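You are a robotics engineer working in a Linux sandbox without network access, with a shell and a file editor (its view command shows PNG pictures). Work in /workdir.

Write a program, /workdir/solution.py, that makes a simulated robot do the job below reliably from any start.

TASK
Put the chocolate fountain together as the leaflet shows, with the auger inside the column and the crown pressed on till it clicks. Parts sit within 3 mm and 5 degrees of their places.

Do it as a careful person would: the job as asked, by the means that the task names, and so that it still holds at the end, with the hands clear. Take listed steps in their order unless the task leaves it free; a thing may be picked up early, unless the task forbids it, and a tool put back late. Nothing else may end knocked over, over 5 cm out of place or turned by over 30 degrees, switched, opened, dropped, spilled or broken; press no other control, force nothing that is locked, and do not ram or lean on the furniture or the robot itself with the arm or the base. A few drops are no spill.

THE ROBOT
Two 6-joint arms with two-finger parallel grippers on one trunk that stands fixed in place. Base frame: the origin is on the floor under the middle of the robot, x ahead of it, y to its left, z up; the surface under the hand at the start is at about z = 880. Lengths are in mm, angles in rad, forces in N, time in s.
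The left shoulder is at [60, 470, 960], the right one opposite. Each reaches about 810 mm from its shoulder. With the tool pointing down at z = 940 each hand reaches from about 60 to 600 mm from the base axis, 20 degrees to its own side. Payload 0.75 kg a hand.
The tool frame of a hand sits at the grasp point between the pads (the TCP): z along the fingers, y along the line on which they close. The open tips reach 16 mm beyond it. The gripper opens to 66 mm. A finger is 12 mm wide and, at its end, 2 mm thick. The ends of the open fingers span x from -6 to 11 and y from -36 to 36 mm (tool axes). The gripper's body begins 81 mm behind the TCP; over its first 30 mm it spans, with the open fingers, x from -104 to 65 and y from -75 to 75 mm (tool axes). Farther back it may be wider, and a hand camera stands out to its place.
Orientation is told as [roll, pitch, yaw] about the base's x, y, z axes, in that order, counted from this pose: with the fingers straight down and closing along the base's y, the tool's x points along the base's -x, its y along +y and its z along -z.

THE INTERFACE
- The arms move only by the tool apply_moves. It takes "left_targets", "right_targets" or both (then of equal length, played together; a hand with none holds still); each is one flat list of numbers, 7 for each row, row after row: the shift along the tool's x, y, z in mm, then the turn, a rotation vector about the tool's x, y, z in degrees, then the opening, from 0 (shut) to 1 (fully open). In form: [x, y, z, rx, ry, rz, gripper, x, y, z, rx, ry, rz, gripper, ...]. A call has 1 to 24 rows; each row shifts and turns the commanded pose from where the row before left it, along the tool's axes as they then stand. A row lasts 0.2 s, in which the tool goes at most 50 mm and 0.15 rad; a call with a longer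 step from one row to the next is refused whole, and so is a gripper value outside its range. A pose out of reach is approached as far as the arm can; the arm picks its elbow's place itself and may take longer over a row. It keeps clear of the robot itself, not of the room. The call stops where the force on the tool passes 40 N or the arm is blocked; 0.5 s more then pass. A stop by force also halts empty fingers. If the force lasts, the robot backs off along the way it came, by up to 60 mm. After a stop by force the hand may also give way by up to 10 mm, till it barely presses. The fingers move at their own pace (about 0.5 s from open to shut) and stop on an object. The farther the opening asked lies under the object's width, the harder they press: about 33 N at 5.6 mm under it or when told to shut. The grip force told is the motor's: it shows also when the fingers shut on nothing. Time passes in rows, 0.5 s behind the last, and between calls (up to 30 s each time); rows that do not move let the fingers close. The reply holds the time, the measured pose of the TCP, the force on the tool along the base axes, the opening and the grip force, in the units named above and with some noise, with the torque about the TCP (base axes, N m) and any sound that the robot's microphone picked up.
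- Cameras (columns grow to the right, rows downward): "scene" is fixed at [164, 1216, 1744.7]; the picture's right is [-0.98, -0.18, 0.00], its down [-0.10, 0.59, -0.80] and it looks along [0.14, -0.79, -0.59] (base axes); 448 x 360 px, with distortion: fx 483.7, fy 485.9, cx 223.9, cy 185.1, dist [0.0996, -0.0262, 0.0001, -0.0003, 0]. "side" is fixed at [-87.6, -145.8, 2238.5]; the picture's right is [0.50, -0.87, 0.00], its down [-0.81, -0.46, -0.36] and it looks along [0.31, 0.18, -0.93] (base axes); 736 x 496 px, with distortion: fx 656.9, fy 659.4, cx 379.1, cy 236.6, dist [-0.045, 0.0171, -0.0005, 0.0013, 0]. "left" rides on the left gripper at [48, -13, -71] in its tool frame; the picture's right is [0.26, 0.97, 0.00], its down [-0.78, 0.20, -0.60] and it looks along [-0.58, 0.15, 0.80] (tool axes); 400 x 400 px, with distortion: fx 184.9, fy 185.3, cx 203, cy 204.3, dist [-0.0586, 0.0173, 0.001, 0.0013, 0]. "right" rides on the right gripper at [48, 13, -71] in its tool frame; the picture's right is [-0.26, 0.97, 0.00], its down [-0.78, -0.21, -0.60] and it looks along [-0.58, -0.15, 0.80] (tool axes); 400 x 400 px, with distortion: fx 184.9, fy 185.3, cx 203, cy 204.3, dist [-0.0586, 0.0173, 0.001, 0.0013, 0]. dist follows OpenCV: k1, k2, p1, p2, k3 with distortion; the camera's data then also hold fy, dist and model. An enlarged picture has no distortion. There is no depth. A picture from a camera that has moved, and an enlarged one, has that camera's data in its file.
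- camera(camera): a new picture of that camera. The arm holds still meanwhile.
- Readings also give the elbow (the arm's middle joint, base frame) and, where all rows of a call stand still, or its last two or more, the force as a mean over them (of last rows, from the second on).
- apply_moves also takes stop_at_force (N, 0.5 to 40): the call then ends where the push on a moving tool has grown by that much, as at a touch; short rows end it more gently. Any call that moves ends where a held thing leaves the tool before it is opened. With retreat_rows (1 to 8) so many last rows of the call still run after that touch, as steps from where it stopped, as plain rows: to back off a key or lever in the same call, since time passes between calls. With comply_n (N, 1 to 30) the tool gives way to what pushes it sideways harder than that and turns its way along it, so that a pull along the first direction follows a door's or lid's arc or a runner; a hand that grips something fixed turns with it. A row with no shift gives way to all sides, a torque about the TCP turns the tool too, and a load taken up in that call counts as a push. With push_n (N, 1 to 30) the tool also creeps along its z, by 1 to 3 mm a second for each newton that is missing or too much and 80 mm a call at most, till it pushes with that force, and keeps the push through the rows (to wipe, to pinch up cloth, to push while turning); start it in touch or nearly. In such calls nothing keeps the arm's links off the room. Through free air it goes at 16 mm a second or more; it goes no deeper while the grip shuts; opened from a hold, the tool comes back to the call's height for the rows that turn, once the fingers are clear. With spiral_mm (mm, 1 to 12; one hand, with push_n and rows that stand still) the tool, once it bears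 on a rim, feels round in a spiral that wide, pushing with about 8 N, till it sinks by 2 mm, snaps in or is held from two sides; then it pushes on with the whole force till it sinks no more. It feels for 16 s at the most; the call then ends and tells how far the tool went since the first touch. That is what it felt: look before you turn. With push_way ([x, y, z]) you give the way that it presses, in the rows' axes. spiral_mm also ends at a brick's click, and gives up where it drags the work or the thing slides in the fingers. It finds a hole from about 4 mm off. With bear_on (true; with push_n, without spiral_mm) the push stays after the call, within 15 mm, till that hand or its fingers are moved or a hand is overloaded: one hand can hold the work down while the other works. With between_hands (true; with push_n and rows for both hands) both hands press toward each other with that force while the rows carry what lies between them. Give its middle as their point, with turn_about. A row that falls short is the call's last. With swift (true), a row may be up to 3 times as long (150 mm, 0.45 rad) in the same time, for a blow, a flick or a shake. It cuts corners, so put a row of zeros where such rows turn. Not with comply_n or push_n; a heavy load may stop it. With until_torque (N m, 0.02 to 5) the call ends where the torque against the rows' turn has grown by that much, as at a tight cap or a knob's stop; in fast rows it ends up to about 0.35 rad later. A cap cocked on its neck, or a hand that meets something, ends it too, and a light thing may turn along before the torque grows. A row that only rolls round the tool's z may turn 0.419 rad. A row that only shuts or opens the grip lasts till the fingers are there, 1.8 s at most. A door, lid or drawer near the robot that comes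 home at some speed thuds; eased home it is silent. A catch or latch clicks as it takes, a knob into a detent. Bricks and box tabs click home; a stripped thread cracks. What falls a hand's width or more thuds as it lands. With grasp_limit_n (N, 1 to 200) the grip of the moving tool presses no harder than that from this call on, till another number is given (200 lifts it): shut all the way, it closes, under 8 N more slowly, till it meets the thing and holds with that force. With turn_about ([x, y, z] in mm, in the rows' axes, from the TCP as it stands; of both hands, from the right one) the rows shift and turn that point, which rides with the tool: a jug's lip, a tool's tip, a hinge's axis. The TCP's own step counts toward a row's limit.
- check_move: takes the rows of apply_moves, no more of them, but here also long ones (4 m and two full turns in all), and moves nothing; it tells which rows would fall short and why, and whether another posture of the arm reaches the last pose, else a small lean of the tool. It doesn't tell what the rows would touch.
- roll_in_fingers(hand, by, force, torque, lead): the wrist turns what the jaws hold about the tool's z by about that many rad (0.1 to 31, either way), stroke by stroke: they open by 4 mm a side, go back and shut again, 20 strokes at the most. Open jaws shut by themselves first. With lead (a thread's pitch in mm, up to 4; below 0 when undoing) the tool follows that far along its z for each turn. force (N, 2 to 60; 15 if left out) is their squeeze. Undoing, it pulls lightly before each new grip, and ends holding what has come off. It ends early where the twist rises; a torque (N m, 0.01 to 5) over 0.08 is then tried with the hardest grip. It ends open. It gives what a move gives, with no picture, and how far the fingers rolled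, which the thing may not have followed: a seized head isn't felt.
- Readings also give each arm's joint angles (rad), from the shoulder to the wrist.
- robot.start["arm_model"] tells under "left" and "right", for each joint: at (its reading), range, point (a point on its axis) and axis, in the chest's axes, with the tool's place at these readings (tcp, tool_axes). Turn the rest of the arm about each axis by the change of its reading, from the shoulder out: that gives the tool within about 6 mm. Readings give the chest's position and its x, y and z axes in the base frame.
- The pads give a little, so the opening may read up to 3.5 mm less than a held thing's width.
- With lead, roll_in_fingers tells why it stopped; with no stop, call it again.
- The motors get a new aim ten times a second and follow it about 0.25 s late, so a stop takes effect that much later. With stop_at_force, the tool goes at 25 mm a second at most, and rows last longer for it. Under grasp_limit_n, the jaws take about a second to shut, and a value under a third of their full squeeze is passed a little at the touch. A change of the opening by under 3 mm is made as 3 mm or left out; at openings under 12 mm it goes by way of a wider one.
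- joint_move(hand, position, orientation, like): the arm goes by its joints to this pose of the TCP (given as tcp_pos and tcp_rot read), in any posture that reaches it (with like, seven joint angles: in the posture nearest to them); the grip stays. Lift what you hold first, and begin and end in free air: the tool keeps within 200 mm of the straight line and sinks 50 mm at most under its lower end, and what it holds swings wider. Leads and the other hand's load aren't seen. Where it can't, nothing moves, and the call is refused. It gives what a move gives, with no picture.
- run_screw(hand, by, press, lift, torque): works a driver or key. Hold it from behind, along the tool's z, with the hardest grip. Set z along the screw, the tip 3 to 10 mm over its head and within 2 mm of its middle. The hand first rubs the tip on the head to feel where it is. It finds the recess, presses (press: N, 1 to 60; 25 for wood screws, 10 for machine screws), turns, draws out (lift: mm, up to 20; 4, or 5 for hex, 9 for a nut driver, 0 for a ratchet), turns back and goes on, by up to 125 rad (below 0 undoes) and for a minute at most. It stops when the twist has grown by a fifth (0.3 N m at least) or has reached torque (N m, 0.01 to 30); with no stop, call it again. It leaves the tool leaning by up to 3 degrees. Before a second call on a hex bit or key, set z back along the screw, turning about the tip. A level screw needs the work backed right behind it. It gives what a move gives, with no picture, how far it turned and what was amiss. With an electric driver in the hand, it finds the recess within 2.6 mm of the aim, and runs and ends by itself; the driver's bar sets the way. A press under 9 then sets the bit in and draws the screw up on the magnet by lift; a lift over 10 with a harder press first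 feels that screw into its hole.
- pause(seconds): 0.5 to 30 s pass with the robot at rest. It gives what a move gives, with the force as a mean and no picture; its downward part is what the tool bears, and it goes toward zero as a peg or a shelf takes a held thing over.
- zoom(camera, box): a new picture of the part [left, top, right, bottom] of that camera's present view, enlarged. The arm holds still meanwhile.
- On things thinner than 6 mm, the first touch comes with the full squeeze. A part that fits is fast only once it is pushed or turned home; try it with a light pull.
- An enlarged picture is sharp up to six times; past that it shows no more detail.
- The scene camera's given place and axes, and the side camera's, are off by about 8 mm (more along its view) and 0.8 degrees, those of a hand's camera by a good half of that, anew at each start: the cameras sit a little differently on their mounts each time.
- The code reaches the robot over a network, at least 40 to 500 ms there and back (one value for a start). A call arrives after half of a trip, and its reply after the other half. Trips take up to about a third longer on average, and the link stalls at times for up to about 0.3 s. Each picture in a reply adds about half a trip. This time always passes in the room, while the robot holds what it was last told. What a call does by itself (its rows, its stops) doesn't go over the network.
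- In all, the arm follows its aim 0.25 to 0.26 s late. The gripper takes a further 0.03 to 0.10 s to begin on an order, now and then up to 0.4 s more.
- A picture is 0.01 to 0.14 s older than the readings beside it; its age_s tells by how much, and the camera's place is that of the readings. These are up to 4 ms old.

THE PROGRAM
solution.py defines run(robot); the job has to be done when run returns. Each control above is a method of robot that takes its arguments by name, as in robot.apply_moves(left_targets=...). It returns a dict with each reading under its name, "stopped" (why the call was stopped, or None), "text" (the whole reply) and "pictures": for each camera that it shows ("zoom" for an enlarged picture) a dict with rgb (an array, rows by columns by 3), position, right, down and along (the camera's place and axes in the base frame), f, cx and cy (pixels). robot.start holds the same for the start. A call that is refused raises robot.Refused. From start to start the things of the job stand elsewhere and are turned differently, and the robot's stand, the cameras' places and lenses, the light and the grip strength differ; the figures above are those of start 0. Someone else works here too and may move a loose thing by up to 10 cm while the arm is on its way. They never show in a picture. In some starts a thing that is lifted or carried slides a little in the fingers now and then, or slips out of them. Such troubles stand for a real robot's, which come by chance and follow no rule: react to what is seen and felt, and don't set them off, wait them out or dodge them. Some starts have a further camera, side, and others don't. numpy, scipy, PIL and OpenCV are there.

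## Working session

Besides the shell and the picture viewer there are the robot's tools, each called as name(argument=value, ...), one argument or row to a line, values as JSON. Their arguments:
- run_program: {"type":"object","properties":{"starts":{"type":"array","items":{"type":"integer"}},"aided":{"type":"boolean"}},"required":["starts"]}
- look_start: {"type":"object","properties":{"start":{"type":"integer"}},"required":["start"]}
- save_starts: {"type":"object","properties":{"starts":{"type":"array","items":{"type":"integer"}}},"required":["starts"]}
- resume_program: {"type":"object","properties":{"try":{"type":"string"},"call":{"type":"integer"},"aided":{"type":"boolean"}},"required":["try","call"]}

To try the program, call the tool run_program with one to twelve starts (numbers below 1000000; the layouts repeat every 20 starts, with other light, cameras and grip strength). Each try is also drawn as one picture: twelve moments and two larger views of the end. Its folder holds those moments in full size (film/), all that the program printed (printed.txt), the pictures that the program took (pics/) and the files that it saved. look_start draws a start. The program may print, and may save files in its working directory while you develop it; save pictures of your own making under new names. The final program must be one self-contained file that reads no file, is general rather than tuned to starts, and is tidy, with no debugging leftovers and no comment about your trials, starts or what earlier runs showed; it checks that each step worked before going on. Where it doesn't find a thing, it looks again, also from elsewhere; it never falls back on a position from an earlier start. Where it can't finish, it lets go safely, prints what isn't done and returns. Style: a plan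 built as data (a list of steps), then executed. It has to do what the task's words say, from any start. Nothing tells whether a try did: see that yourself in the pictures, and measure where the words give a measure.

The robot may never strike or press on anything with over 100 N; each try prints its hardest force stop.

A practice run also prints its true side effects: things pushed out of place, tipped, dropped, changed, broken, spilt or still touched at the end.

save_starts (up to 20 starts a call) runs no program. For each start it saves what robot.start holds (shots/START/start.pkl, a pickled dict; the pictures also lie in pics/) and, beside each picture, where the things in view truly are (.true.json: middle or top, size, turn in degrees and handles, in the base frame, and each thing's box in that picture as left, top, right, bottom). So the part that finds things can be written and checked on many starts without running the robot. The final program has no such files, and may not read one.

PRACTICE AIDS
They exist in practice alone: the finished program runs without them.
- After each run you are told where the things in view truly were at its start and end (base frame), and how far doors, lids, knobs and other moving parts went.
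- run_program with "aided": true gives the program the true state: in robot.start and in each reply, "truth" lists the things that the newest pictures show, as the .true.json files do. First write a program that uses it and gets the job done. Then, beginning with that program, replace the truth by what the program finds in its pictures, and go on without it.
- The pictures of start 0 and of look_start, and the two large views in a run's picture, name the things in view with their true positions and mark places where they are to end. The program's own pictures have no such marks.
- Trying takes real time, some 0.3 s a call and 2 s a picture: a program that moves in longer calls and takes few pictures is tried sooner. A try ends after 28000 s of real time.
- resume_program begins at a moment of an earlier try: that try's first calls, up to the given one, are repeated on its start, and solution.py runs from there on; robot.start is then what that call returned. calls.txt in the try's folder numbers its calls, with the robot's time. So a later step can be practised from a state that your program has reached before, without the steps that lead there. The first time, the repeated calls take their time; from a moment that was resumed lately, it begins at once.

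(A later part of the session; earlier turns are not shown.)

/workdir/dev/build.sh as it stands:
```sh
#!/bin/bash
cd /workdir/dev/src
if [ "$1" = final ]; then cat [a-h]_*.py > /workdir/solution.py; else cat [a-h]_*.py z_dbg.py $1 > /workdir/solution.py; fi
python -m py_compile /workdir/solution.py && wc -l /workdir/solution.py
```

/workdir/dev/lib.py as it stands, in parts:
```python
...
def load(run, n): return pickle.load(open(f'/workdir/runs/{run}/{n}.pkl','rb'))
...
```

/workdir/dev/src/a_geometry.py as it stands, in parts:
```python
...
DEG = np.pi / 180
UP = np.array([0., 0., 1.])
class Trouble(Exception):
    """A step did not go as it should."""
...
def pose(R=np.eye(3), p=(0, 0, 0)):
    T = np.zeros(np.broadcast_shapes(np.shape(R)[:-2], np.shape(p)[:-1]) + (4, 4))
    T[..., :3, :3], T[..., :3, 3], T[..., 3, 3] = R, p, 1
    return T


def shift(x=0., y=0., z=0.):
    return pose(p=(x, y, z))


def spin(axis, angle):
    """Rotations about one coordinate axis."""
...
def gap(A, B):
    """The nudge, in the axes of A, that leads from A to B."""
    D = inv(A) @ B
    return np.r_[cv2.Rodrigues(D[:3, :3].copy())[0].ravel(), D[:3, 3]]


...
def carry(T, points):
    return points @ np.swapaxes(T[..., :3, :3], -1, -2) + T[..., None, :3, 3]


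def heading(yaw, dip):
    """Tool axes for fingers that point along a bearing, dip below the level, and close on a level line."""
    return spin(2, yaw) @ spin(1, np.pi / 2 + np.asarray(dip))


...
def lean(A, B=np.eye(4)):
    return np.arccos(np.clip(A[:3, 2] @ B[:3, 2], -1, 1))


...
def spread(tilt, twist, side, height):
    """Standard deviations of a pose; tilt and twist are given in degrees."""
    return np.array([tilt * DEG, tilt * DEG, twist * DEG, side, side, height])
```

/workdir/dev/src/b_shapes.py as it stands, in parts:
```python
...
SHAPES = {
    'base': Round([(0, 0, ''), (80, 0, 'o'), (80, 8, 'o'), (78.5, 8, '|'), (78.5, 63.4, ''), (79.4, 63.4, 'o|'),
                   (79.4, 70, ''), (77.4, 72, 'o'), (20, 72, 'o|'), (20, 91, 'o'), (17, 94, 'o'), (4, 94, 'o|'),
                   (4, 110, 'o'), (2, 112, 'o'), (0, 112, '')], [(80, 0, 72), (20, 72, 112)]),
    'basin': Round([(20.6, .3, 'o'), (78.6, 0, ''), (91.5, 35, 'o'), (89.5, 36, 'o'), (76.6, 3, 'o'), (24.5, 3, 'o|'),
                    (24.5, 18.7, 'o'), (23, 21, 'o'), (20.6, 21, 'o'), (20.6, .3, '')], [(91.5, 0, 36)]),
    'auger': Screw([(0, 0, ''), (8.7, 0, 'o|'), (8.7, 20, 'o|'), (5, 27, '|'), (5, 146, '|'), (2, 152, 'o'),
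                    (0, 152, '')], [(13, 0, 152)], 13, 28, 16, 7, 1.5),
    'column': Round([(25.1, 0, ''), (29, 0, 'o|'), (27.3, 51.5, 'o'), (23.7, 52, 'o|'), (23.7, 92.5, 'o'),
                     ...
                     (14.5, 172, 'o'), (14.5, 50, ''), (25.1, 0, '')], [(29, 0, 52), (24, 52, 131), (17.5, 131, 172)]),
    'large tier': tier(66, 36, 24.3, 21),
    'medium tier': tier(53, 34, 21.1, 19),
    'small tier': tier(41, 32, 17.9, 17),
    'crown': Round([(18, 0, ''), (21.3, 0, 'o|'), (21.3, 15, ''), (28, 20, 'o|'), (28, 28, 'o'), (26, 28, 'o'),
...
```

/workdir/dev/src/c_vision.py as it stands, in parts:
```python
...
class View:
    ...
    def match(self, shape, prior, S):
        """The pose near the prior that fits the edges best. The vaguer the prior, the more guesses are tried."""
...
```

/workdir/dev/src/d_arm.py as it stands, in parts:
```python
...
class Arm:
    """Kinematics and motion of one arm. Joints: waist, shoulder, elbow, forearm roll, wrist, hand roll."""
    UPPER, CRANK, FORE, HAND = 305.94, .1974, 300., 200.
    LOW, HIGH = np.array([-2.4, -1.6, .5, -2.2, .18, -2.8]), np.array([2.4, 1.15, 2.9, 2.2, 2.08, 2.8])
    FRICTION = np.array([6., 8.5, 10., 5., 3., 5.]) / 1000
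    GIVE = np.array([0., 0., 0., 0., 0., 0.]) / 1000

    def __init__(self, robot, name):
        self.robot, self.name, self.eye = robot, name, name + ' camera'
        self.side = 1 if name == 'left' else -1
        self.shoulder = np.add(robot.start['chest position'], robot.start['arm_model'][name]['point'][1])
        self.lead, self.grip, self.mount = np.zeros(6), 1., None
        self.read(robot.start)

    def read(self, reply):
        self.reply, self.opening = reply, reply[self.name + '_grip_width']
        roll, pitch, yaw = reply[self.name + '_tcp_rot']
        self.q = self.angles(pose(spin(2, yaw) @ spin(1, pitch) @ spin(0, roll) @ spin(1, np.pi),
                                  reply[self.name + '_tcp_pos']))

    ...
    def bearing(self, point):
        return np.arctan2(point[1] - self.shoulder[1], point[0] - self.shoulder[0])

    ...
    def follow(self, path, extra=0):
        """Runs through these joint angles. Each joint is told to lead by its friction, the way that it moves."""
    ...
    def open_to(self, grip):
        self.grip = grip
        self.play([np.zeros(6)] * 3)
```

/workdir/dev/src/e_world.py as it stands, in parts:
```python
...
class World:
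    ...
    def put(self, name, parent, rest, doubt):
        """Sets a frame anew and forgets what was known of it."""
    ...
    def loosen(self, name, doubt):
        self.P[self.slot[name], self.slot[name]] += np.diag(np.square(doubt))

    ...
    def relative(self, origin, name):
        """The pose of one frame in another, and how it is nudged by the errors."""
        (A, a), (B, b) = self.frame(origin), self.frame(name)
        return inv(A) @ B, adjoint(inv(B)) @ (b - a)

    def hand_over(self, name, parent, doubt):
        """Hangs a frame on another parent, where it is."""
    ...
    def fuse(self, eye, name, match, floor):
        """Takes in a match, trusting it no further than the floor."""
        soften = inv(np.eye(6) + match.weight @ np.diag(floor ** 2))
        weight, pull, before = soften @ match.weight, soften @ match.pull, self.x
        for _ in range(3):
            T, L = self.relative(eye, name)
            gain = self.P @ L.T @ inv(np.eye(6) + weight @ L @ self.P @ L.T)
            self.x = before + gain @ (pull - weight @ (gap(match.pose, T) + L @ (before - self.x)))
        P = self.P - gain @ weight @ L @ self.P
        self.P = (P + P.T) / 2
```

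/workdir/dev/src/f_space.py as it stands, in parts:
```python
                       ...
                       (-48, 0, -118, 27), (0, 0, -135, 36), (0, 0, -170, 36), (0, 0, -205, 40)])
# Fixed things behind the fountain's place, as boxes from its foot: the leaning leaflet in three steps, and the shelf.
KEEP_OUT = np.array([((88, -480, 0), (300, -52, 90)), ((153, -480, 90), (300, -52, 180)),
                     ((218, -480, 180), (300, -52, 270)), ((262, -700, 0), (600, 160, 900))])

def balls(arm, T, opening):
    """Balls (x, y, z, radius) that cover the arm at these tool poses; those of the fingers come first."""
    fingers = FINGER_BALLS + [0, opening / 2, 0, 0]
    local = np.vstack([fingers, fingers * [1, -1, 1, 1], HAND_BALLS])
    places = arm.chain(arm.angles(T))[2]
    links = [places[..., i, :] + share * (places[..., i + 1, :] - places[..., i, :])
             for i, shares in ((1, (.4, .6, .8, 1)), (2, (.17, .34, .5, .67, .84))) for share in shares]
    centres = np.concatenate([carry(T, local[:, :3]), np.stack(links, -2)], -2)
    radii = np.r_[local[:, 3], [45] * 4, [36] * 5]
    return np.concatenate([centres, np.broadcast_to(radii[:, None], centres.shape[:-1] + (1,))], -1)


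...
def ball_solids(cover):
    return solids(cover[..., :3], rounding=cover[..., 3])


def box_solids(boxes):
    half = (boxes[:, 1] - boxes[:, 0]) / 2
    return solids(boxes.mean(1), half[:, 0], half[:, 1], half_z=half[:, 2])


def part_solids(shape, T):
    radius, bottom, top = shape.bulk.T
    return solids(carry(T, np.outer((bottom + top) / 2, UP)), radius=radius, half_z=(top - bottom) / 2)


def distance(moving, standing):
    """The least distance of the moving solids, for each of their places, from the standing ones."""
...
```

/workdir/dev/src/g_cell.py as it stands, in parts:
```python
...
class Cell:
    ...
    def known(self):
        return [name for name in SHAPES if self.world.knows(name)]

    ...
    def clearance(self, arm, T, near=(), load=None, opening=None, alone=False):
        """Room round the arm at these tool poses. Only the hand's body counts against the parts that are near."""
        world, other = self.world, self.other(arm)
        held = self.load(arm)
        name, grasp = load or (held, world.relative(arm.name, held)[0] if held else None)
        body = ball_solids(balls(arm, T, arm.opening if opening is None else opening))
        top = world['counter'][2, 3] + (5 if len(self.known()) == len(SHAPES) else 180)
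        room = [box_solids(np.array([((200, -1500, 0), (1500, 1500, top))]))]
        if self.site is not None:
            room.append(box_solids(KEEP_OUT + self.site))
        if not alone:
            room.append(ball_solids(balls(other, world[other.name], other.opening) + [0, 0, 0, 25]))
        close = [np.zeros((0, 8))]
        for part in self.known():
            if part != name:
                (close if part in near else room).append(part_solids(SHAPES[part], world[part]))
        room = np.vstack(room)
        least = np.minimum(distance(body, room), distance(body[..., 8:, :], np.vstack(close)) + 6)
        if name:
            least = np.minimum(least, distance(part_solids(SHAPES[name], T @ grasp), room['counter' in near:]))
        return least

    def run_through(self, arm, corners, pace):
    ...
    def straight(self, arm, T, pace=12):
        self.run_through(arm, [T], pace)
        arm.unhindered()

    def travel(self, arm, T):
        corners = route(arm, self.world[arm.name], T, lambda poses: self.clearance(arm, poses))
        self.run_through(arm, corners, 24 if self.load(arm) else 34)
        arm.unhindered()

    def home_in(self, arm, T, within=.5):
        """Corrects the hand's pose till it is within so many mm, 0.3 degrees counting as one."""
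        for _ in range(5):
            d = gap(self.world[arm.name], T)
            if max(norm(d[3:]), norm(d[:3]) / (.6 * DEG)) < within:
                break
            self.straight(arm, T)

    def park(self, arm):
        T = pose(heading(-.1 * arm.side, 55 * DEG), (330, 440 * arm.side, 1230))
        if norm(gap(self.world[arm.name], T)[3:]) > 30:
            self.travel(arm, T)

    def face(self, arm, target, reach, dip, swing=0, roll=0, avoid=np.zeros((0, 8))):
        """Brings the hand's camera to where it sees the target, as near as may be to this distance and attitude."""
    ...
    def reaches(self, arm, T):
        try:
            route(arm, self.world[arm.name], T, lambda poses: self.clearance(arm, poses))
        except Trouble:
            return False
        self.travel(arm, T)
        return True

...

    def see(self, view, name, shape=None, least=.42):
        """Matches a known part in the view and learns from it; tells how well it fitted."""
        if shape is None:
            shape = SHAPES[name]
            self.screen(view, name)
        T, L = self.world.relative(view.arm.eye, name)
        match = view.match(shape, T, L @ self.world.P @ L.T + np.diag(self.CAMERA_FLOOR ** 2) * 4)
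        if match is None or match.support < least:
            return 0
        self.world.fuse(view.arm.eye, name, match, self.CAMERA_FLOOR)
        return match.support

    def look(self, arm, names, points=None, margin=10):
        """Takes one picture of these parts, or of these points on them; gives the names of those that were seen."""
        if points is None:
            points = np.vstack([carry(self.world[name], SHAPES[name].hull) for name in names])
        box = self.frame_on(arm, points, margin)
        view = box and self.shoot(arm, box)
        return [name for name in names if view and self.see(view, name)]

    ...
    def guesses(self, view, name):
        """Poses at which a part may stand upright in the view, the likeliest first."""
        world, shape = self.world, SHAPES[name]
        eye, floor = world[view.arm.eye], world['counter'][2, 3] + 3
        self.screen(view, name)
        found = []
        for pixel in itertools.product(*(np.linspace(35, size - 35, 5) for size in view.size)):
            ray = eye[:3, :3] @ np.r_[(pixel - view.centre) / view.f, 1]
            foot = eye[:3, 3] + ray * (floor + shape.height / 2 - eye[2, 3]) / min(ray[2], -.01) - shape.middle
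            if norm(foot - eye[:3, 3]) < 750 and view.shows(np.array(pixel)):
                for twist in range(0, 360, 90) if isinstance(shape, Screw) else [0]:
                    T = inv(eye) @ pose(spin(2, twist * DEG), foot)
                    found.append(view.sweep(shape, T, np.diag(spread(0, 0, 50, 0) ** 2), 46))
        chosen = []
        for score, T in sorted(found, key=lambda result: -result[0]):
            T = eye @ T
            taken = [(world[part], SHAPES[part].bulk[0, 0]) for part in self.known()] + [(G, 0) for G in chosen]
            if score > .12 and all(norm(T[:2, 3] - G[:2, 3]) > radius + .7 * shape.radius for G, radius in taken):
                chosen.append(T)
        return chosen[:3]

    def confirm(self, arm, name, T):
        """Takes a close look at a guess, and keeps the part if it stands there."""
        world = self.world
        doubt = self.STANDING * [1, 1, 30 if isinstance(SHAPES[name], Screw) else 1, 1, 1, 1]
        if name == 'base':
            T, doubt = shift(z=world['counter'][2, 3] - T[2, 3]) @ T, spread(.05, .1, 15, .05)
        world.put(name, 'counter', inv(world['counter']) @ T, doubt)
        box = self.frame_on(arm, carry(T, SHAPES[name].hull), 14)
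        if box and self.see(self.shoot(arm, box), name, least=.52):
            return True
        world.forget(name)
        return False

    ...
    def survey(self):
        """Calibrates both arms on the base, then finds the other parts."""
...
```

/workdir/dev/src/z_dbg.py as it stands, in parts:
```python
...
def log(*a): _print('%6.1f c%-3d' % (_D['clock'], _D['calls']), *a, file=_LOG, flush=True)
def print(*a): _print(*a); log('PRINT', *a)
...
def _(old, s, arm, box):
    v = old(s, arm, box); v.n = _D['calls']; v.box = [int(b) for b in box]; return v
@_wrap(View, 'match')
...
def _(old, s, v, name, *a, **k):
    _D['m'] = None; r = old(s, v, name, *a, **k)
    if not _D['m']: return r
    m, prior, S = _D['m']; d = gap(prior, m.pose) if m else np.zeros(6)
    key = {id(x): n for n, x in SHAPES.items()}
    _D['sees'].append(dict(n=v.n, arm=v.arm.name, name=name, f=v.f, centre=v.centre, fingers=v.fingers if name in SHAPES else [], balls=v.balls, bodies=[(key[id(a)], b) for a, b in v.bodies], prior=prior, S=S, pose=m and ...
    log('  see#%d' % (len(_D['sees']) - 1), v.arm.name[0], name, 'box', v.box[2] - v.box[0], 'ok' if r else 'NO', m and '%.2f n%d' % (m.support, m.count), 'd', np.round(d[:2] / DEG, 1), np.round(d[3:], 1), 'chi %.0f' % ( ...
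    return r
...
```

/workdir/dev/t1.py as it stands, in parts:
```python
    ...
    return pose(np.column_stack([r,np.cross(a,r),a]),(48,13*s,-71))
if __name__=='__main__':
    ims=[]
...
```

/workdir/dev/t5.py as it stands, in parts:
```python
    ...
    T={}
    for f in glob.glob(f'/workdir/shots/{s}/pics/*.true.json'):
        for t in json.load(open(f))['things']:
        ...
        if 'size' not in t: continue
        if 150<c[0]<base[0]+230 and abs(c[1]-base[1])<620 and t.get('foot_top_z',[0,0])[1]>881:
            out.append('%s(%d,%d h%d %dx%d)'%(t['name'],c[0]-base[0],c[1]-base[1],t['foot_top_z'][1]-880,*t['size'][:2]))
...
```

```bash
cd /workdir/dev; python - <<'EOF'
import re
def sub(f,a,b):
    s=open(f).read(); assert a in s,(f,a); open(f,'w').write(s.replace(a,b))
sub('src/b_shapes.py',"""(0, 0, ''), (8.7, 0, 'o|'), (8.7, 20, 'o|'), (5, 27, '|'), (5, 146, '|'), (2, 152, 'o'),
                    (0, 152, '')], [(13, 0, 152)], 13, 28, 16, 7, 1.5),""","""(0, 0, ''), (9, 0, 'o|'), (9, 18.8, 'o|'), (5, 27, '|'), (5, 146, '|'), (2, 152, 'o'),
                    (0, 152, '')], [(13, 0, 152)], 12.75, 28, 16.29, 6.88, 1.4),""")
sub('src/d_arm.py',"GIVE = np.array([0., 0., 0., 0., 0., 0.]) / 1000","GIVE = np.array([0., 2.4, 2., 0., 13., 0.]) / 1000")
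sub('src/g_cell.py','''        """Room round the arm at these tool poses. Only the hand's body counts against the parts that are near."""
        world, other = self.world, self.other(arm)
        held = self.load(arm)
        name, grasp = load or (held, world.relative(arm.name, held)[0] if held else None)
        body = ball_solids(balls(arm, T, arm.opening if opening is None else opening))
        top = world['counter'][2, 3] + (5 if len(self.known()) == len(SHAPES) else 180)
        room = [box_solids(np.array([((200, -1500, 0), (1500, 1500, top))]))]
        if self.site is not None:
            room.append(box_solids(KEEP_OUT + self.site))
        if not alone:
            room.append(ball_solids(balls(other, world[other.name], other.opening) + [0, 0, 0, 25]))
        close = [np.zeros((0, 8))]
        for part in self.known():
            if part != name:
                (close if part in near else room).append(part_solids(SHAPES[part], world[part]))
        room = np.vstack(room)
        least = np.minimum(distance(body, room), distance(body[..., 8:, :], np.vstack(close)) + 6)
        if name:
            least = np.minimum(least, distance(part_solids(SHAPES[name], T @ grasp), room['counter' in near:]))
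        return least
''','''        """Room round the arm at these tool poses. Fingers and load don't count against the things named as near."""
        world, other = self.world, self.other(arm)
        held = self.load(arm)
        name, grasp = load or (held, world.relative(arm.name, held)[0] if held else None)
        body = ball_solids(balls(arm, T, arm.opening if opening is None else opening))
        things = {part: part_solids(SHAPES[part], world[part]) for part in self.known() if part != name}
        top = world['counter'][2, 3] + (0 if len(self.known()) == len(SHAPES) else 180)
        things['counter'] = box_solids(np.array([((200, -1500, 0), (1500, 1500, top))]))
        if self.site is not None:
            things['counter'] = np.vstack([things['counter'], box_solids(TRAYS + self.site)])
            things['leaflet'] = box_solids(KEEP_OUT + self.site)
        if not alone:
            things['arm'] = ball_solids(balls(other, world[other.name], other.opening) + [0, 0, 0, 25])
        far, close = (np.vstack([np.zeros((0, 8))] + [things[key] for key in things if (key in near) == side])
                      for side in (False, True))
        least = np.minimum(distance(body, far), distance(body[..., 8:, :], close) + 4)
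        return np.minimum(least, distance(part_solids(SHAPES[name], T @ grasp), far)) if name else least
''')
sub('src/f_space.py','''

def balls(arm''','''TRAYS = np.array([((-190, -440, 0), (100, -90, 12)), ((-190, 110, 0), (100, 440, 22))])


def balls(arm''')
sub('src/z_dbg.py',"v.n = _D['calls']; v.box","v.n = _D['calls']; v.pic = _D['pic']; v.box")
sub('src/z_dbg.py',"dict(n=v.n, arm","dict(n=v.n, pic=v.pic, q={a.name: a.q.copy() for a in s.arms}, truth={k: t for k, (t, c) in _D['truth'].items() if c == _D['calls']}, arm")
EOF
cat > src/h_job.py <<'EOF'
# ----------------------------------------------------------------------------------------------------------- the job

Grip = namedtuple('Grip', 'height width dip')
Seat = namedtuple('Seat', 'part host height entry')
Hold = namedtuple('Hold', 'cost arm grip dip pick_yaw place_yaw')

PINCH = np.array([3.4, 0, 8])
STAND_OFF = 70
GRIPS = {
    'basin': [Grip(13, 49, 62)],
    'auger': [Grip(57, 25.5, 38)],
    'column': [Grip(75, 47.4, 25), Grip(112, 41, 25), Grip(35, 56, 25)],
    'large tier': [Grip(30.5, 55, 36)],
    'medium tier': [Grip(28.5, 48.6, 36)],
    'small tier': [Grip(26.5, 42.2, 38)],
    'crown': [Grip(23, 56, 42)],
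}


def gripping(foot, grip, yaw, dip):
    """The tool's pose when it holds an upright part whose foot is here."""
    return pose(heading(yaw, dip), foot + grip.height * UP) @ shift(*-PINCH)


class Fitter(Cell):
    """Picks parts up and sets them on their seats."""

    def __init__(self, robot):
        super().__init__(robot)
        self.stack, self.vacant = ['base'], []

    def stack_top(self):
        return max(self.world[name][2, 3] + SHAPES[name].height for name in self.stack)

    def attitudes(self, arm, name, grip, dips, foot, rise, near):
        """For each dip, the cost and the yaw of the best way to handle a part between this foot and a rise above it."""
        swings = np.arange(-80, 81, 10)
        yaws = arm.bearing(foot) + swings * DEG
        T = gripping(foot, grip, yaws, dips[:, None])
        grasp = inv(T) @ shift(*foot)
        lifted, backed = np.array([shift(z=rise * share) @ T for share in (0, .5, 1)]), T @ shift(z=-STAND_OFF)
        leeway = np.minimum(arm.leeway(lifted).min(0), arm.leeway(backed))
        own = distance(ball_solids(balls(arm, T, 0))[..., 8:, :], part_solids(SHAPES[name], shift(*foot))) + 4
        room = np.min([*self.clearance(arm, lifted, near, (name, grasp), 66, True), own,
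                       self.clearance(arm, backed, near, (name, inv(backed) @ shift(*foot)), 66, True)], 0)
        cost = .1 * abs(swings) + 50 * np.exp(-room / 6) + 40 * np.exp(-leeway / .08)
        cost[(room < 1) | (leeway < 0)] = np.inf
        return cost.min(1), yaws[cost.argmin(1)]

    def hold_for(self, arm, name, start, end, rise, near):
        """The best way for one arm to take a part from one foot to another."""
        holds = []
        for rank, grip in enumerate(GRIPS[name]):
            dips = (grip.dip + np.arange(-20, 29, 4)) * DEG
            pick_costs, pick_yaws = self.attitudes(arm, name, grip, dips, start, 50, ['counter'])
            place_costs, place_yaws = self.attitudes(arm, name, grip, dips, end, rise, near)
            costs = pick_costs + place_costs + .5 * abs(dips / DEG - grip.dip) + 12 * rank
            best = costs.argmin()
            holds.append(Hold(costs[best], arm, grip, dips[best], pick_yaws[best], place_yaws[best]))
        return min(holds, key=lambda hold: hold.cost)
EOF
cat > t6.py <<'EOF'
from lib import *
SEATS=[Seat('basin','base',72,22),Seat('auger','base',94,18),Seat('column','basin',3,18),Seat('large tier','column',33.5,40),Seat('medium tier','column',76.4,38),Seat('small tier','column',116.3,41),Seat('crown','column',160,12)]
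def truth(s):
    T={}
    for f in glob.glob(f'/workdir/shots/{s}/pics/*.true.json'):
        for t in json.load(open(f))['things']:
            if 'fountain' in t['name']: T[t['name'].replace('fountain ','')]=np.r_[t['centre'][:2],t['foot_top_z'][0]]
    return T
def fake(s):
    r=types.SimpleNamespace(start=pickle.load(open(f'/workdir/shots/{s}/start.pkl','rb')))
    c=Fitter(r); T=truth(s)
    for n,p in T.items(): c.world.put(n,None,shift(*p),spread(1,1,1,1))
    c.site=T['base']; return c,T
if __name__=='__main__':
  for s in range(20):
    c,T=fake(s); out=[]; t0=time.time()
    if len(T)<8: print(s,'missing',set(SHAPES)-set(T)); continue
    for st in SEATS:
        end=c.world[st.host][:3,3]+st.height*UP
        hs=[c.hold_for(a,st.part,T[st.part],end,c.stack_top()+15-end[2],c.stack) for a in c.arms]
        h=min(hs,key=lambda h:h.cost)
        out.append('%s%d/%d c%3.0f(%3.0f)'%(h.arm.name[0],h.grip.height,round(h.dip/DEG),h.cost,max(x.cost for x in hs)))
        c.world.put(st.part,None,shift(*end),spread(1,1,1,1)); c.stack.append(st.part)
    print('%2d'%s,T['base'][:2].astype(int),' | '.join(out),'%.1fs'%(time.time()-t0))
EOF
python t6.py 2>&1 | grep -v Warn
```

```text
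 0 [390 150] l13/66 c 12(inf) | l57/38 c  8(inf) | l75/25 c 13(inf) | l30/44 c 25(inf) | l28/40 c  7(inf) | l26/30 c 48(inf) | l23/42 c  4( 50) 2.3s
 1 [390 100] l13/66 c 12(inf) | l57/38 c  7(inf) | l75/25 c  7(inf) | r30/32 c 21( 21) | r28/32 c 10( 15) | r26/34 c 13(inf) | l23/42 c  4( 12) 2.1s
 2 [390 100] l13/70 c 13(inf) | l57/38 c  8(inf) | l75/25 c  8( 17) | l30/36 c 12( 15) | l28/40 c  6( 11) | r26/34 c 13(inf) | l23/42 c  5( 12) 2.0s
 3 [390  50] l13/66 c 12(inf) | l57/38 c  7( 12) | l75/45 c 13(inf) | r30/40 c 14(inf) | r28/36 c  7( 66) | r26/38 c  5(inf) | l23/42 c  4(  5) 2.2s
 4 [390  50] l13/66 c 12(inf) | l57/38 c  6( 19) | l75/25 c  7(inf) | r30/40 c 13( 40) | r28/36 c  7(inf) | r26/38 c  5(inf) | l23/42 c  3(  4) 2.1s
 5 [440 -50] l13/58 c 23(inf) | l57/38 c  5(  7) | l112/25 c 62(inf) | r30/36 c 13(inf) | r28/40 c  8(inf) | r26/38 c  6(inf) | r23/42 c  3( 13) 2.0s
 6 [490   0] l13/58 c 21(inf) | l57/38 c  5( 13) | l112/25 c 64(inf) | r30/36 c 16(inf) | r28/36 c  5(inf) | r26/38 c  7(inf) | r23/38 c  7(  9) 1.9s
 7 [440  50] l13/66 c 12(inf) | l57/38 c  6( 38) | l75/25 c 20(inf) | r30/36 c 14(inf) | r28/36 c  7(inf) | r26/34 c 10(inf) | l23/42 c  3( 10) 2.0s
 8 [490 150] l13/66 c 12(inf) | l57/38 c  6(inf) | l75/25 c  7(inf) | l30/44 c 34(inf) | l28/40 c  6(inf) | l26/18 cinf(inf) | l23/42 c  4(inf) 1.9s
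 9 [440  50] l13/66 c 12(inf) | l57/38 c  6( 24) | l112/37 c 26(inf) | r30/36 c 13( 43) | r28/36 c  7(inf) | r26/38 c 10(inf) | l23/42 c  3(  9) 1.9s
10 [440 100] l13/66 c 12(inf) | l57/38 c  6(inf) | l75/25 c 12(inf) | l30/44 c 32( 42) | l28/36 c 13( 33) | r26/30 c 44(inf) | l23/42 c  4( 30) 1.9s
11 [390  50] l13/66 c 12(inf) | l57/38 c  6( 25) | l75/25 c  9(inf) | r30/40 c 14(inf) | r28/36 c  7(inf) | r26/38 c  5(inf) | l23/42 c  4(  5) 1.9s
12 [390 100] l13/66 c 12(inf) | l57/38 c  7(inf) | l75/25 c  7(inf) | r30/32 c 20( 21) | r28/32 c  9( 12) | r26/34 c 13(inf) | l23/42 c  4( 11) 1.9s
13 [390  50] l13/66 c 12(inf) | l57/38 c  6( 31) | l75/25 c  8(inf) | r30/36 c 12( 58) | r28/36 c  6( 23) | r26/38 c  5(inf) | l23/42 c  3(  4) 1.9s
14 [440 -50] l13/58 c 23(inf) | l57/38 c  5(  7) | l75/25 c  9( 37) | r30/36 c 13(inf) | r28/40 c  7(inf) | r26/38 c  5(inf) | r23/42 c  3( 11) 1.9s
15 [390   0] l13/66 c 12(inf) | l57/38 c  6(  8) | l75/25 c  8(inf) | r30/36 c 14(inf) | r28/40 c  8(inf) | r26/38 c  5(inf) | l23/42 c  3(  4) 1.9s
16 [490 150] l13/66 c 12(inf) | l57/38 c  6(inf) | l75/25 c  7(inf) | l30/44 c 22(inf) | l28/36 c  7(inf) | l26/18 cinf(inf) | l23/42 c  4(inf) 1.9s
17 [490  50] l13/62 c 12(inf) | l57/38 c  5( 28) | l75/25 c  8(inf) | r30/32 c 45(inf) | r28/28 c 19(inf) | r26/30 c 25(inf) | l23/42 c  3( 16) 1.8s
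18 [440   0] l13/62 c 12(inf) | l57/38 c  6( 13) | l75/25 c 11( 11) | r30/40 c 16(inf) | r28/40 c  6(inf) | r26/38 c  5(inf) | r23/42 c  4(  5) 1.8s
19 [440 100] l13/66 c 12(inf) | l57/38 c  6(inf) | l75/25 c  7(inf) | l30/44 c 33( 44) | l28/36 c  9( 26) | r26/30 c 43(inf) | l23/42 c  4( 24) 1.8s
```

```bash
cd /workdir/dev; cat >> src/h_job.py <<'EOF'

    def foot_of(self, seat):
        return carry(self.world[seat.host], seat.height * UP[None])[0]

    def choose(self, seat):
        """A hold, and the vacant spot where it hands the part on to the other arm if one arm can't do all."""
        name, start, end = seat.part, self.world[seat.part][:3, 3], self.foot_of(seat)
        rise = self.stack_top() + HOVER - end[2]
        options = [(hold.cost, hold, None) for arm in self.arms
                   for hold in [self.hold_for(arm, name, start, end, rise, self.stack)]]
        if min(option[0] for option in options) > 40:
            for arm, spot in itertools.product(self.arms, self.vacant):
                first = self.hold_for(arm, name, start, spot, 50, ['counter'])
                if first.cost < np.inf:
                    second = self.hold_for(self.other(arm), name, spot, end, rise, self.stack)
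                    options.append((first.cost + second.cost + 15, first, spot))
        cost, hold, spot = min(options, key=lambda option: option[0])
        if cost == np.inf:
            raise Trouble(f'no arm can bring the {name} to its seat')
        return hold, spot

    def go(self, arm, T, then=()):
        """Travels to a pose, with the other arm out of the way of it and of the poses that follow."""
        other = self.other(arm)
        needed = ball_solids(balls(arm, np.array([T, *then]), 66))
        if distance(needed, ball_solids(balls(other, self.world[other.name], 66))).min() < 55:
            self.park(other)
        if not self.reaches(arm, T):
            self.park(other)
            self.travel(arm, T)

    def take(self, name, hold):
        arm, world = hold.arm, self.world

        def goal(back):
            return gripping(world[name][:3, 3], hold.grip, hold.pick_yaw, hold.dip) @ shift(z=-back)
        arm.grip = min(1, (hold.grip.width + 26) / 66)
        self.go(arm, goal(STAND_OFF), [goal(0)])
        world.loosen(name, spread(.1, 30, 5, .5))
        for back in (34, 0, None):
            if not self.look(arm, [name]):
                raise Trouble(f'the {name} is not where it was')
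            self.home_in(arm, goal(back or 0), 1 if back is None else 1.5)
        start = world[name][:3, 3]
        arm.open_to(0)
        if not -5 < arm.opening - hold.grip.width < 2.5:
            raise Trouble(f'the {name} is not between the fingers')
        world.hand_over(name, arm.name, spread(1, 3, 1, .5))
        self.straight(arm, shift(z=50) @ world[arm.name])
        self.feel(arm, name)
        return start

    def feel(self, arm, name):
        """Finds how a part sits in the fingers."""
        for slide in (spread(.7, 2, .5, .7), spread(6, 15, 3, 6)):
            self.world.loosen(name, slide)
            if self.look(arm, [name]):
                return
        raise Trouble(f'the {name} is not in the hand')

    def carrying(self, hold, name, foot):
        """The tool's pose that brings the held part to this pose of its foot, at the hold's yaw."""
        T = foot @ inv(self.world.relative(hold.arm.name, name)[0])
        swing = hold.place_yaw - np.arctan2(-T[0, 1], T[1, 1])
        return foot @ pose(spin(2, swing)) @ inv(foot) @ T

    def watch(self, arm, seat, poses):
        """Brings the other hand's camera to where it sees the part meet its host."""
        other, target = self.other(arm), self.foot_of(seat) + (seat.entry + 20) * UP
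        avoid = ball_solids(balls(arm, poses, 66)).reshape(-1, 8)
        return self.face(other, target, 150, 48, avoid=avoid)

    def insert(self, seat, hold):
        arm, name, world = hold.arm, seat.part, self.world
        other = self.other(arm)

        def goal(rise):
            return self.carrying(hold, name, world[seat.host] @ shift(z=seat.height + rise))

        def offset():
            return carry(world.relative(seat.host, name)[0], np.zeros((1, 3)))[0] - seat.height * UP

        def inspect():
            self.feel(arm, name)
            self.look(other, [self.stack[-1], name])
            self.look(arm, [self.stack[-1]])
        hover = self.stack_top() + HOVER - self.foot_of(seat)[2]
        way = np.array([goal(hover), goal(0), goal(0) @ shift(z=-STAND_OFF)])
        self.go(arm, way[0], way)
        self.watch(arm, seat, way)
        for rise in np.linspace(hover, seat.entry + 5, int((hover - seat.entry) / 40) + 2):
            self.home_in(arm, goal(rise), 2)
            inspect()
        for _ in range(3):
            self.home_in(arm, goal(seat.entry + 5), .6)
            inspect()
            if norm(offset()[:2]) < .9:
                break
        for rise in np.linspace(seat.entry - 4, -3, int(seat.entry / 10) + 1):
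            self.run_through(arm, [goal(rise)], 4)
            log('   down', rise, offset())
            if offset()[2] > max(rise, 0) + 4:
                break
        inspect()
        log('   seated?', offset(), lean(world[name], world[seat.host]) / DEG)
        if offset()[2] > 3 + 12 * (name == 'crown'):
            raise Trouble(f'the {name} hangs up')

    def let_go(self, hold, name, parent):
        arm, world = hold.arm, self.world
        self.run_through(arm, [world[arm.name]], 4)
        arm.open_to(min(1, (hold.grip.width + 22) / 66))
        world.hand_over(name, parent, spread(1, 5, 1, 1))
        self.straight(arm, shift(z=8) @ world[arm.name] @ shift(z=-STAND_OFF))

    def fit(self, seat):
        name, world = seat.part, self.world
        while True:
            hold, spot = self.choose(seat)
            log('HOLD', name, hold.arm.name, hold.grip, 'cost %.0f dip %.0f yaws %.0f %.0f' % (hold.cost, hold.dip / DEG, hold.pick_yaw / DEG, hold.place_yaw / DEG), spot)
            start = self.take(name, hold)
            if spot is None:
                break
            self.go(hold.arm, self.carrying(hold, name, shift(*spot + 50 * UP)))
            self.feel(hold.arm, name)
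            self.home_in(hold.arm, self.carrying(hold, name, shift(*spot + 8 * UP)), 1.5)
            self.run_through(hold.arm, [self.carrying(hold, name, shift(*spot - 4 * UP))], 4)
            self.let_go(hold, name, 'counter')
            self.look(hold.arm, [name])
        self.vacant.append(start)
        self.insert(seat, hold)
        self.let_go(hold, name, seat.host)
        for arm in self.arms:
            self.look(arm, [name])
        log('DONE', name, gap(world[seat.host] @ shift(z=seat.height), world[name])[3:], lean(world[name], world[seat.host]) / DEG)
        self.stack.append(name)


HOVER = 15
PLAN = [
    Seat('basin', 'base', 72, 22),
    Seat('auger', 'base', 94, 18),
    Seat('column', 'basin', 3, 18),
    Seat('large tier', 'column', 33.5, 40),
    Seat('medium tier', 'column', 76.4, 38),
    Seat('small tier', 'column', 116.3, 41),
    Seat('crown', 'column', 160, 12),
]


def run(robot):
    fitter = Fitter(robot)
    fitter.survey()
    for seat in PLAN:
        fitter.fit(seat)
EOF
python - <<'EOF'
def sub(f,a,b):
    s=open(f).read(); assert a in s,(f,a); open(f,'w').write(s.replace(a,b))
sub('src/e_world.py',"""        self.P = (P + P.T) / 2
""","""        self.P = (P + P.T) / 2
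        if name in SHAPES:
            self.hand_over(name, self.parent[name], np.zeros(6))
""")
sub('src/g_cell.py',"def see(self, view, name, shape=None, least=.42):","def see(self, view, name, shape=None, least=.42, count=40):")
sub('src/g_cell.py',"if match is None or match.support < least:","if match is None or match.support < least or match.count < count:")
sub('src/g_cell.py',"name, least=.52):","name, least=.48, count=100):")
sub('src/g_cell.py',"if score > .12 and all(","if score > .12 and (log('   cand', name, '%.2f' % score, np.round(T[:2, 3]), 'TRUE' if name in _D['truth'] and norm(T[:2, 3] - _D['truth'][name][0]['centre'][:2]) < 30 else '') or 1 if len(chosen) < 1 else 1) and all(")
EOF
./build.sh
```

```text
1171 /workdir/solution.py
```

run_program(
  starts=[1,15],
  aided=true,
)

```text
start 1: the program ran to its end; ended at 192 s after 213 calls; force stops 0; side effects: fountain basin is still touched; picture: runs/008_start1/film.png
truly, at the start (base frame, mm): fountain base middle [390.0, 100.0, 936.0], turned -90.0 degrees; fountain basin middle [355.0, 400.0, 903.0], turned -90.0 degrees; fountain auger middle [303.0, 260.0, 961.0], turned -90.0 degrees; fountain column middle [435.0, 263.0, 971.0], turned -90.0 degrees; large fountain tier middle [377.0, -103.0, 903.0], turned -88.0 degrees; medium fountain tier middle [282.0, -215.0, 902.0], turned -88.0 degrees; small fountain tier middle [405.0, -250.0, 901.0], turned -88.0 degrees; fountain crown middle [260.0, -85.0, 899.0], turned -88.0 degrees; blue tray middle [337.0, -168.0, 886.0], turned -88.0 degrees; blue tray middle [363.0, 360.0, 891.0], turned -90.0 degrees; leaflet middle [578.0, -165.0, 1013.0], turned -90.0 degrees
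truly, at the end (base frame, mm): fountain base middle [390.0, 100.0, 936.0], turned -90.0 degrees; fountain basin middle [392.0, 97.0, 987.0], turned -127.0 degrees; fountain auger middle [303.0, 260.0, 961.0], turned -90.0 degrees; fountain column middle [435.0, 263.0, 971.0], turned -90.0 degrees; large fountain tier middle [377.0, -103.0, 903.0], turned -88.0 degrees; medium fountain tier middle [282.0, -215.0, 902.0], turned -88.0 degrees; small fountain tier middle [405.0, -250.0, 901.0], turned -88.0 degrees; fountain crown middle [260.0, -85.0, 899.0], turned -88.0 degrees; blue tray middle [337.0, -168.0, 886.0], turned -88.0 degrees; blue tray middle [363.0, 360.0, 891.0], turned -90.0 degrees; leaflet middle [578.0, -165.0, 1013.0], turned -90.0 degrees; cracker bag middle [727.0, 152.0, 994.0], turned -90.0 degrees; peanut butter jar middle [748.0, 38.0, 990.0], turned -90.0 degrees; jar lid middle [748.0, 38.0, 1044.0], turned -90.0 degrees; kitchen scale tare button middle [514.0, 435.0, 899.0], slid to -0.0 (shut 0.0, open 2.0); almond butter jar middle [749.0, -43.0, 990.0], turned -87.0 degrees
truly, parts that move: kitchen scale tare button slides from 0 (shut) to 2 (open) mm: -0 at the start, -0 to -0 on the way, -0 at the end
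Traceback (most recent call last):
  File "solution.py", line 1165, in run
    try: _run(_Robot(robot))
         ~~~~^^^^^^^^^^^^^^^
  File "solution.py", line 1098, in run
    fitter.fit(seat)
    ~~~~~~~~~~^^^^^^
  File "solution.py", line 1074, in fit
    self.insert(seat, hold)
    ~~~~~~~~~~~^^^^^^^^^^^^
  File "solution.py", line 1050, in insert
    raise Trouble(f'the {name} hangs up')
<run_path>.Trouble: the basin hangs up

cpu 20 calls 213 pics 149 clock 190

start 15: the program ran to its end; ended at 188 s after 146 calls; force stops 0; side effects: none; picture: runs/008_start15/film.png
truly, at the start (base frame, mm): fountain base middle [390.0, 0.0, 936.0], turned -90.0 degrees; fountain basin middle [352.0, 313.0, 903.0], turned -92.0 degrees; fountain auger middle [296.0, 175.0, 961.0], turned -92.0 degrees; fountain column middle [601.0, 191.0, 966.0], turned 172.0 degrees; large fountain tier middle [388.0, -200.0, 903.0], turned -92.0 degrees; medium fountain tier middle [287.0, -306.0, 902.0], turned -92.0 degrees; small fountain tier middle [407.0, -349.0, 901.0], turned -92.0 degrees; fountain crown middle [254.0, -190.0, 899.0], turned -75.0 degrees; blue tray middle [344.0, -263.0, 886.0], turned -92.0 degrees; leaflet middle [578.0, -265.0, 1013.0], turned -90.0 degrees; blue tray middle [359.0, 273.0, 891.0], turned -92.0 degrees; kitchen scale tare button middle [514.0, 335.0, 899.0], slid to -0.0 (shut 0.0, open 2.0); chopped peanut jar middle [728.0, -153.0, 1236.0], turned -90.0 degrees; jar lid middle [749.0, -143.0, 1045.0], turned -87.0 degrees; wafer pack middle [723.0, -241.0, 975.0], turned -93.0 degrees; wooden jar lid middle [728.0, -153.0, 1286.0], turned -90.0 degrees
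truly, at the end (base frame, mm): fountain base middle [390.0, 0.0, 936.0], turned -90.0 degrees; fountain basin middle [390.0, -1.0, 970.0], turned -117.0 degrees; fountain auger middle [296.0, 175.0, 961.0], turned -92.0 degrees; fountain column middle [601.0, 191.0, 966.0], turned 172.0 degrees; large fountain tier middle [388.0, -200.0, 903.0], turned -92.0 degrees; medium fountain tier middle [287.0, -306.0, 902.0], turned -92.0 degrees; small fountain tier middle [407.0, -349.0, 901.0], turned -92.0 degrees; fountain crown middle [254.0, -190.0, 899.0], turned -75.0 degrees; blue tray middle [359.0, 273.0, 891.0], turned -92.0 degrees; blue tray middle [344.0, -263.0, 886.0], turned -92.0 degrees; kitchen scale tare button middle [514.0, 335.0, 899.0], slid to -0.0 (shut 0.0, open 2.0); leaflet middle [578.0, -265.0, 1013.0], turned -90.0 degrees; ramekin middle [370.0, 560.0, 903.0], turned -90.0 degrees; kitchen scale middle [600.0, 390.0, 889.0], turned -90.0 degrees; chopped peanut jar middle [728.0, -153.0, 1236.0], turned -90.0 degrees; ramekin middle [500.0, 570.0, 903.0], turned -90.0 degrees
truly, parts that move: kitchen scale tare button slides from 0 (shut) to 2 (open) mm: -0 at the start, -0 to -0 on the way, -0 at the end; nut mill crank turns from 0 (shut) to 360 (open) degrees: 0 at the start, 0 to 0 on the way, 0 at the end
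Traceback (most recent call last):
  File "solution.py", line 1165, in run
    try: _run(_Robot(robot))
         ~~~~^^^^^^^^^^^^^^^
  File "solution.py", line 1098, in run
    fitter.fit(seat)
    ~~~~~~~~~~^^^^^^
  File "solution.py", line 1064, in fit
    start = self.take(name, hold)
  File "solution.py", line 985, in take
    raise Trouble(f'the {name} is not where it was')
<run_path>.Trouble: the auger is not where it was

cpu 14 calls 146 pics 82 clock 187
```

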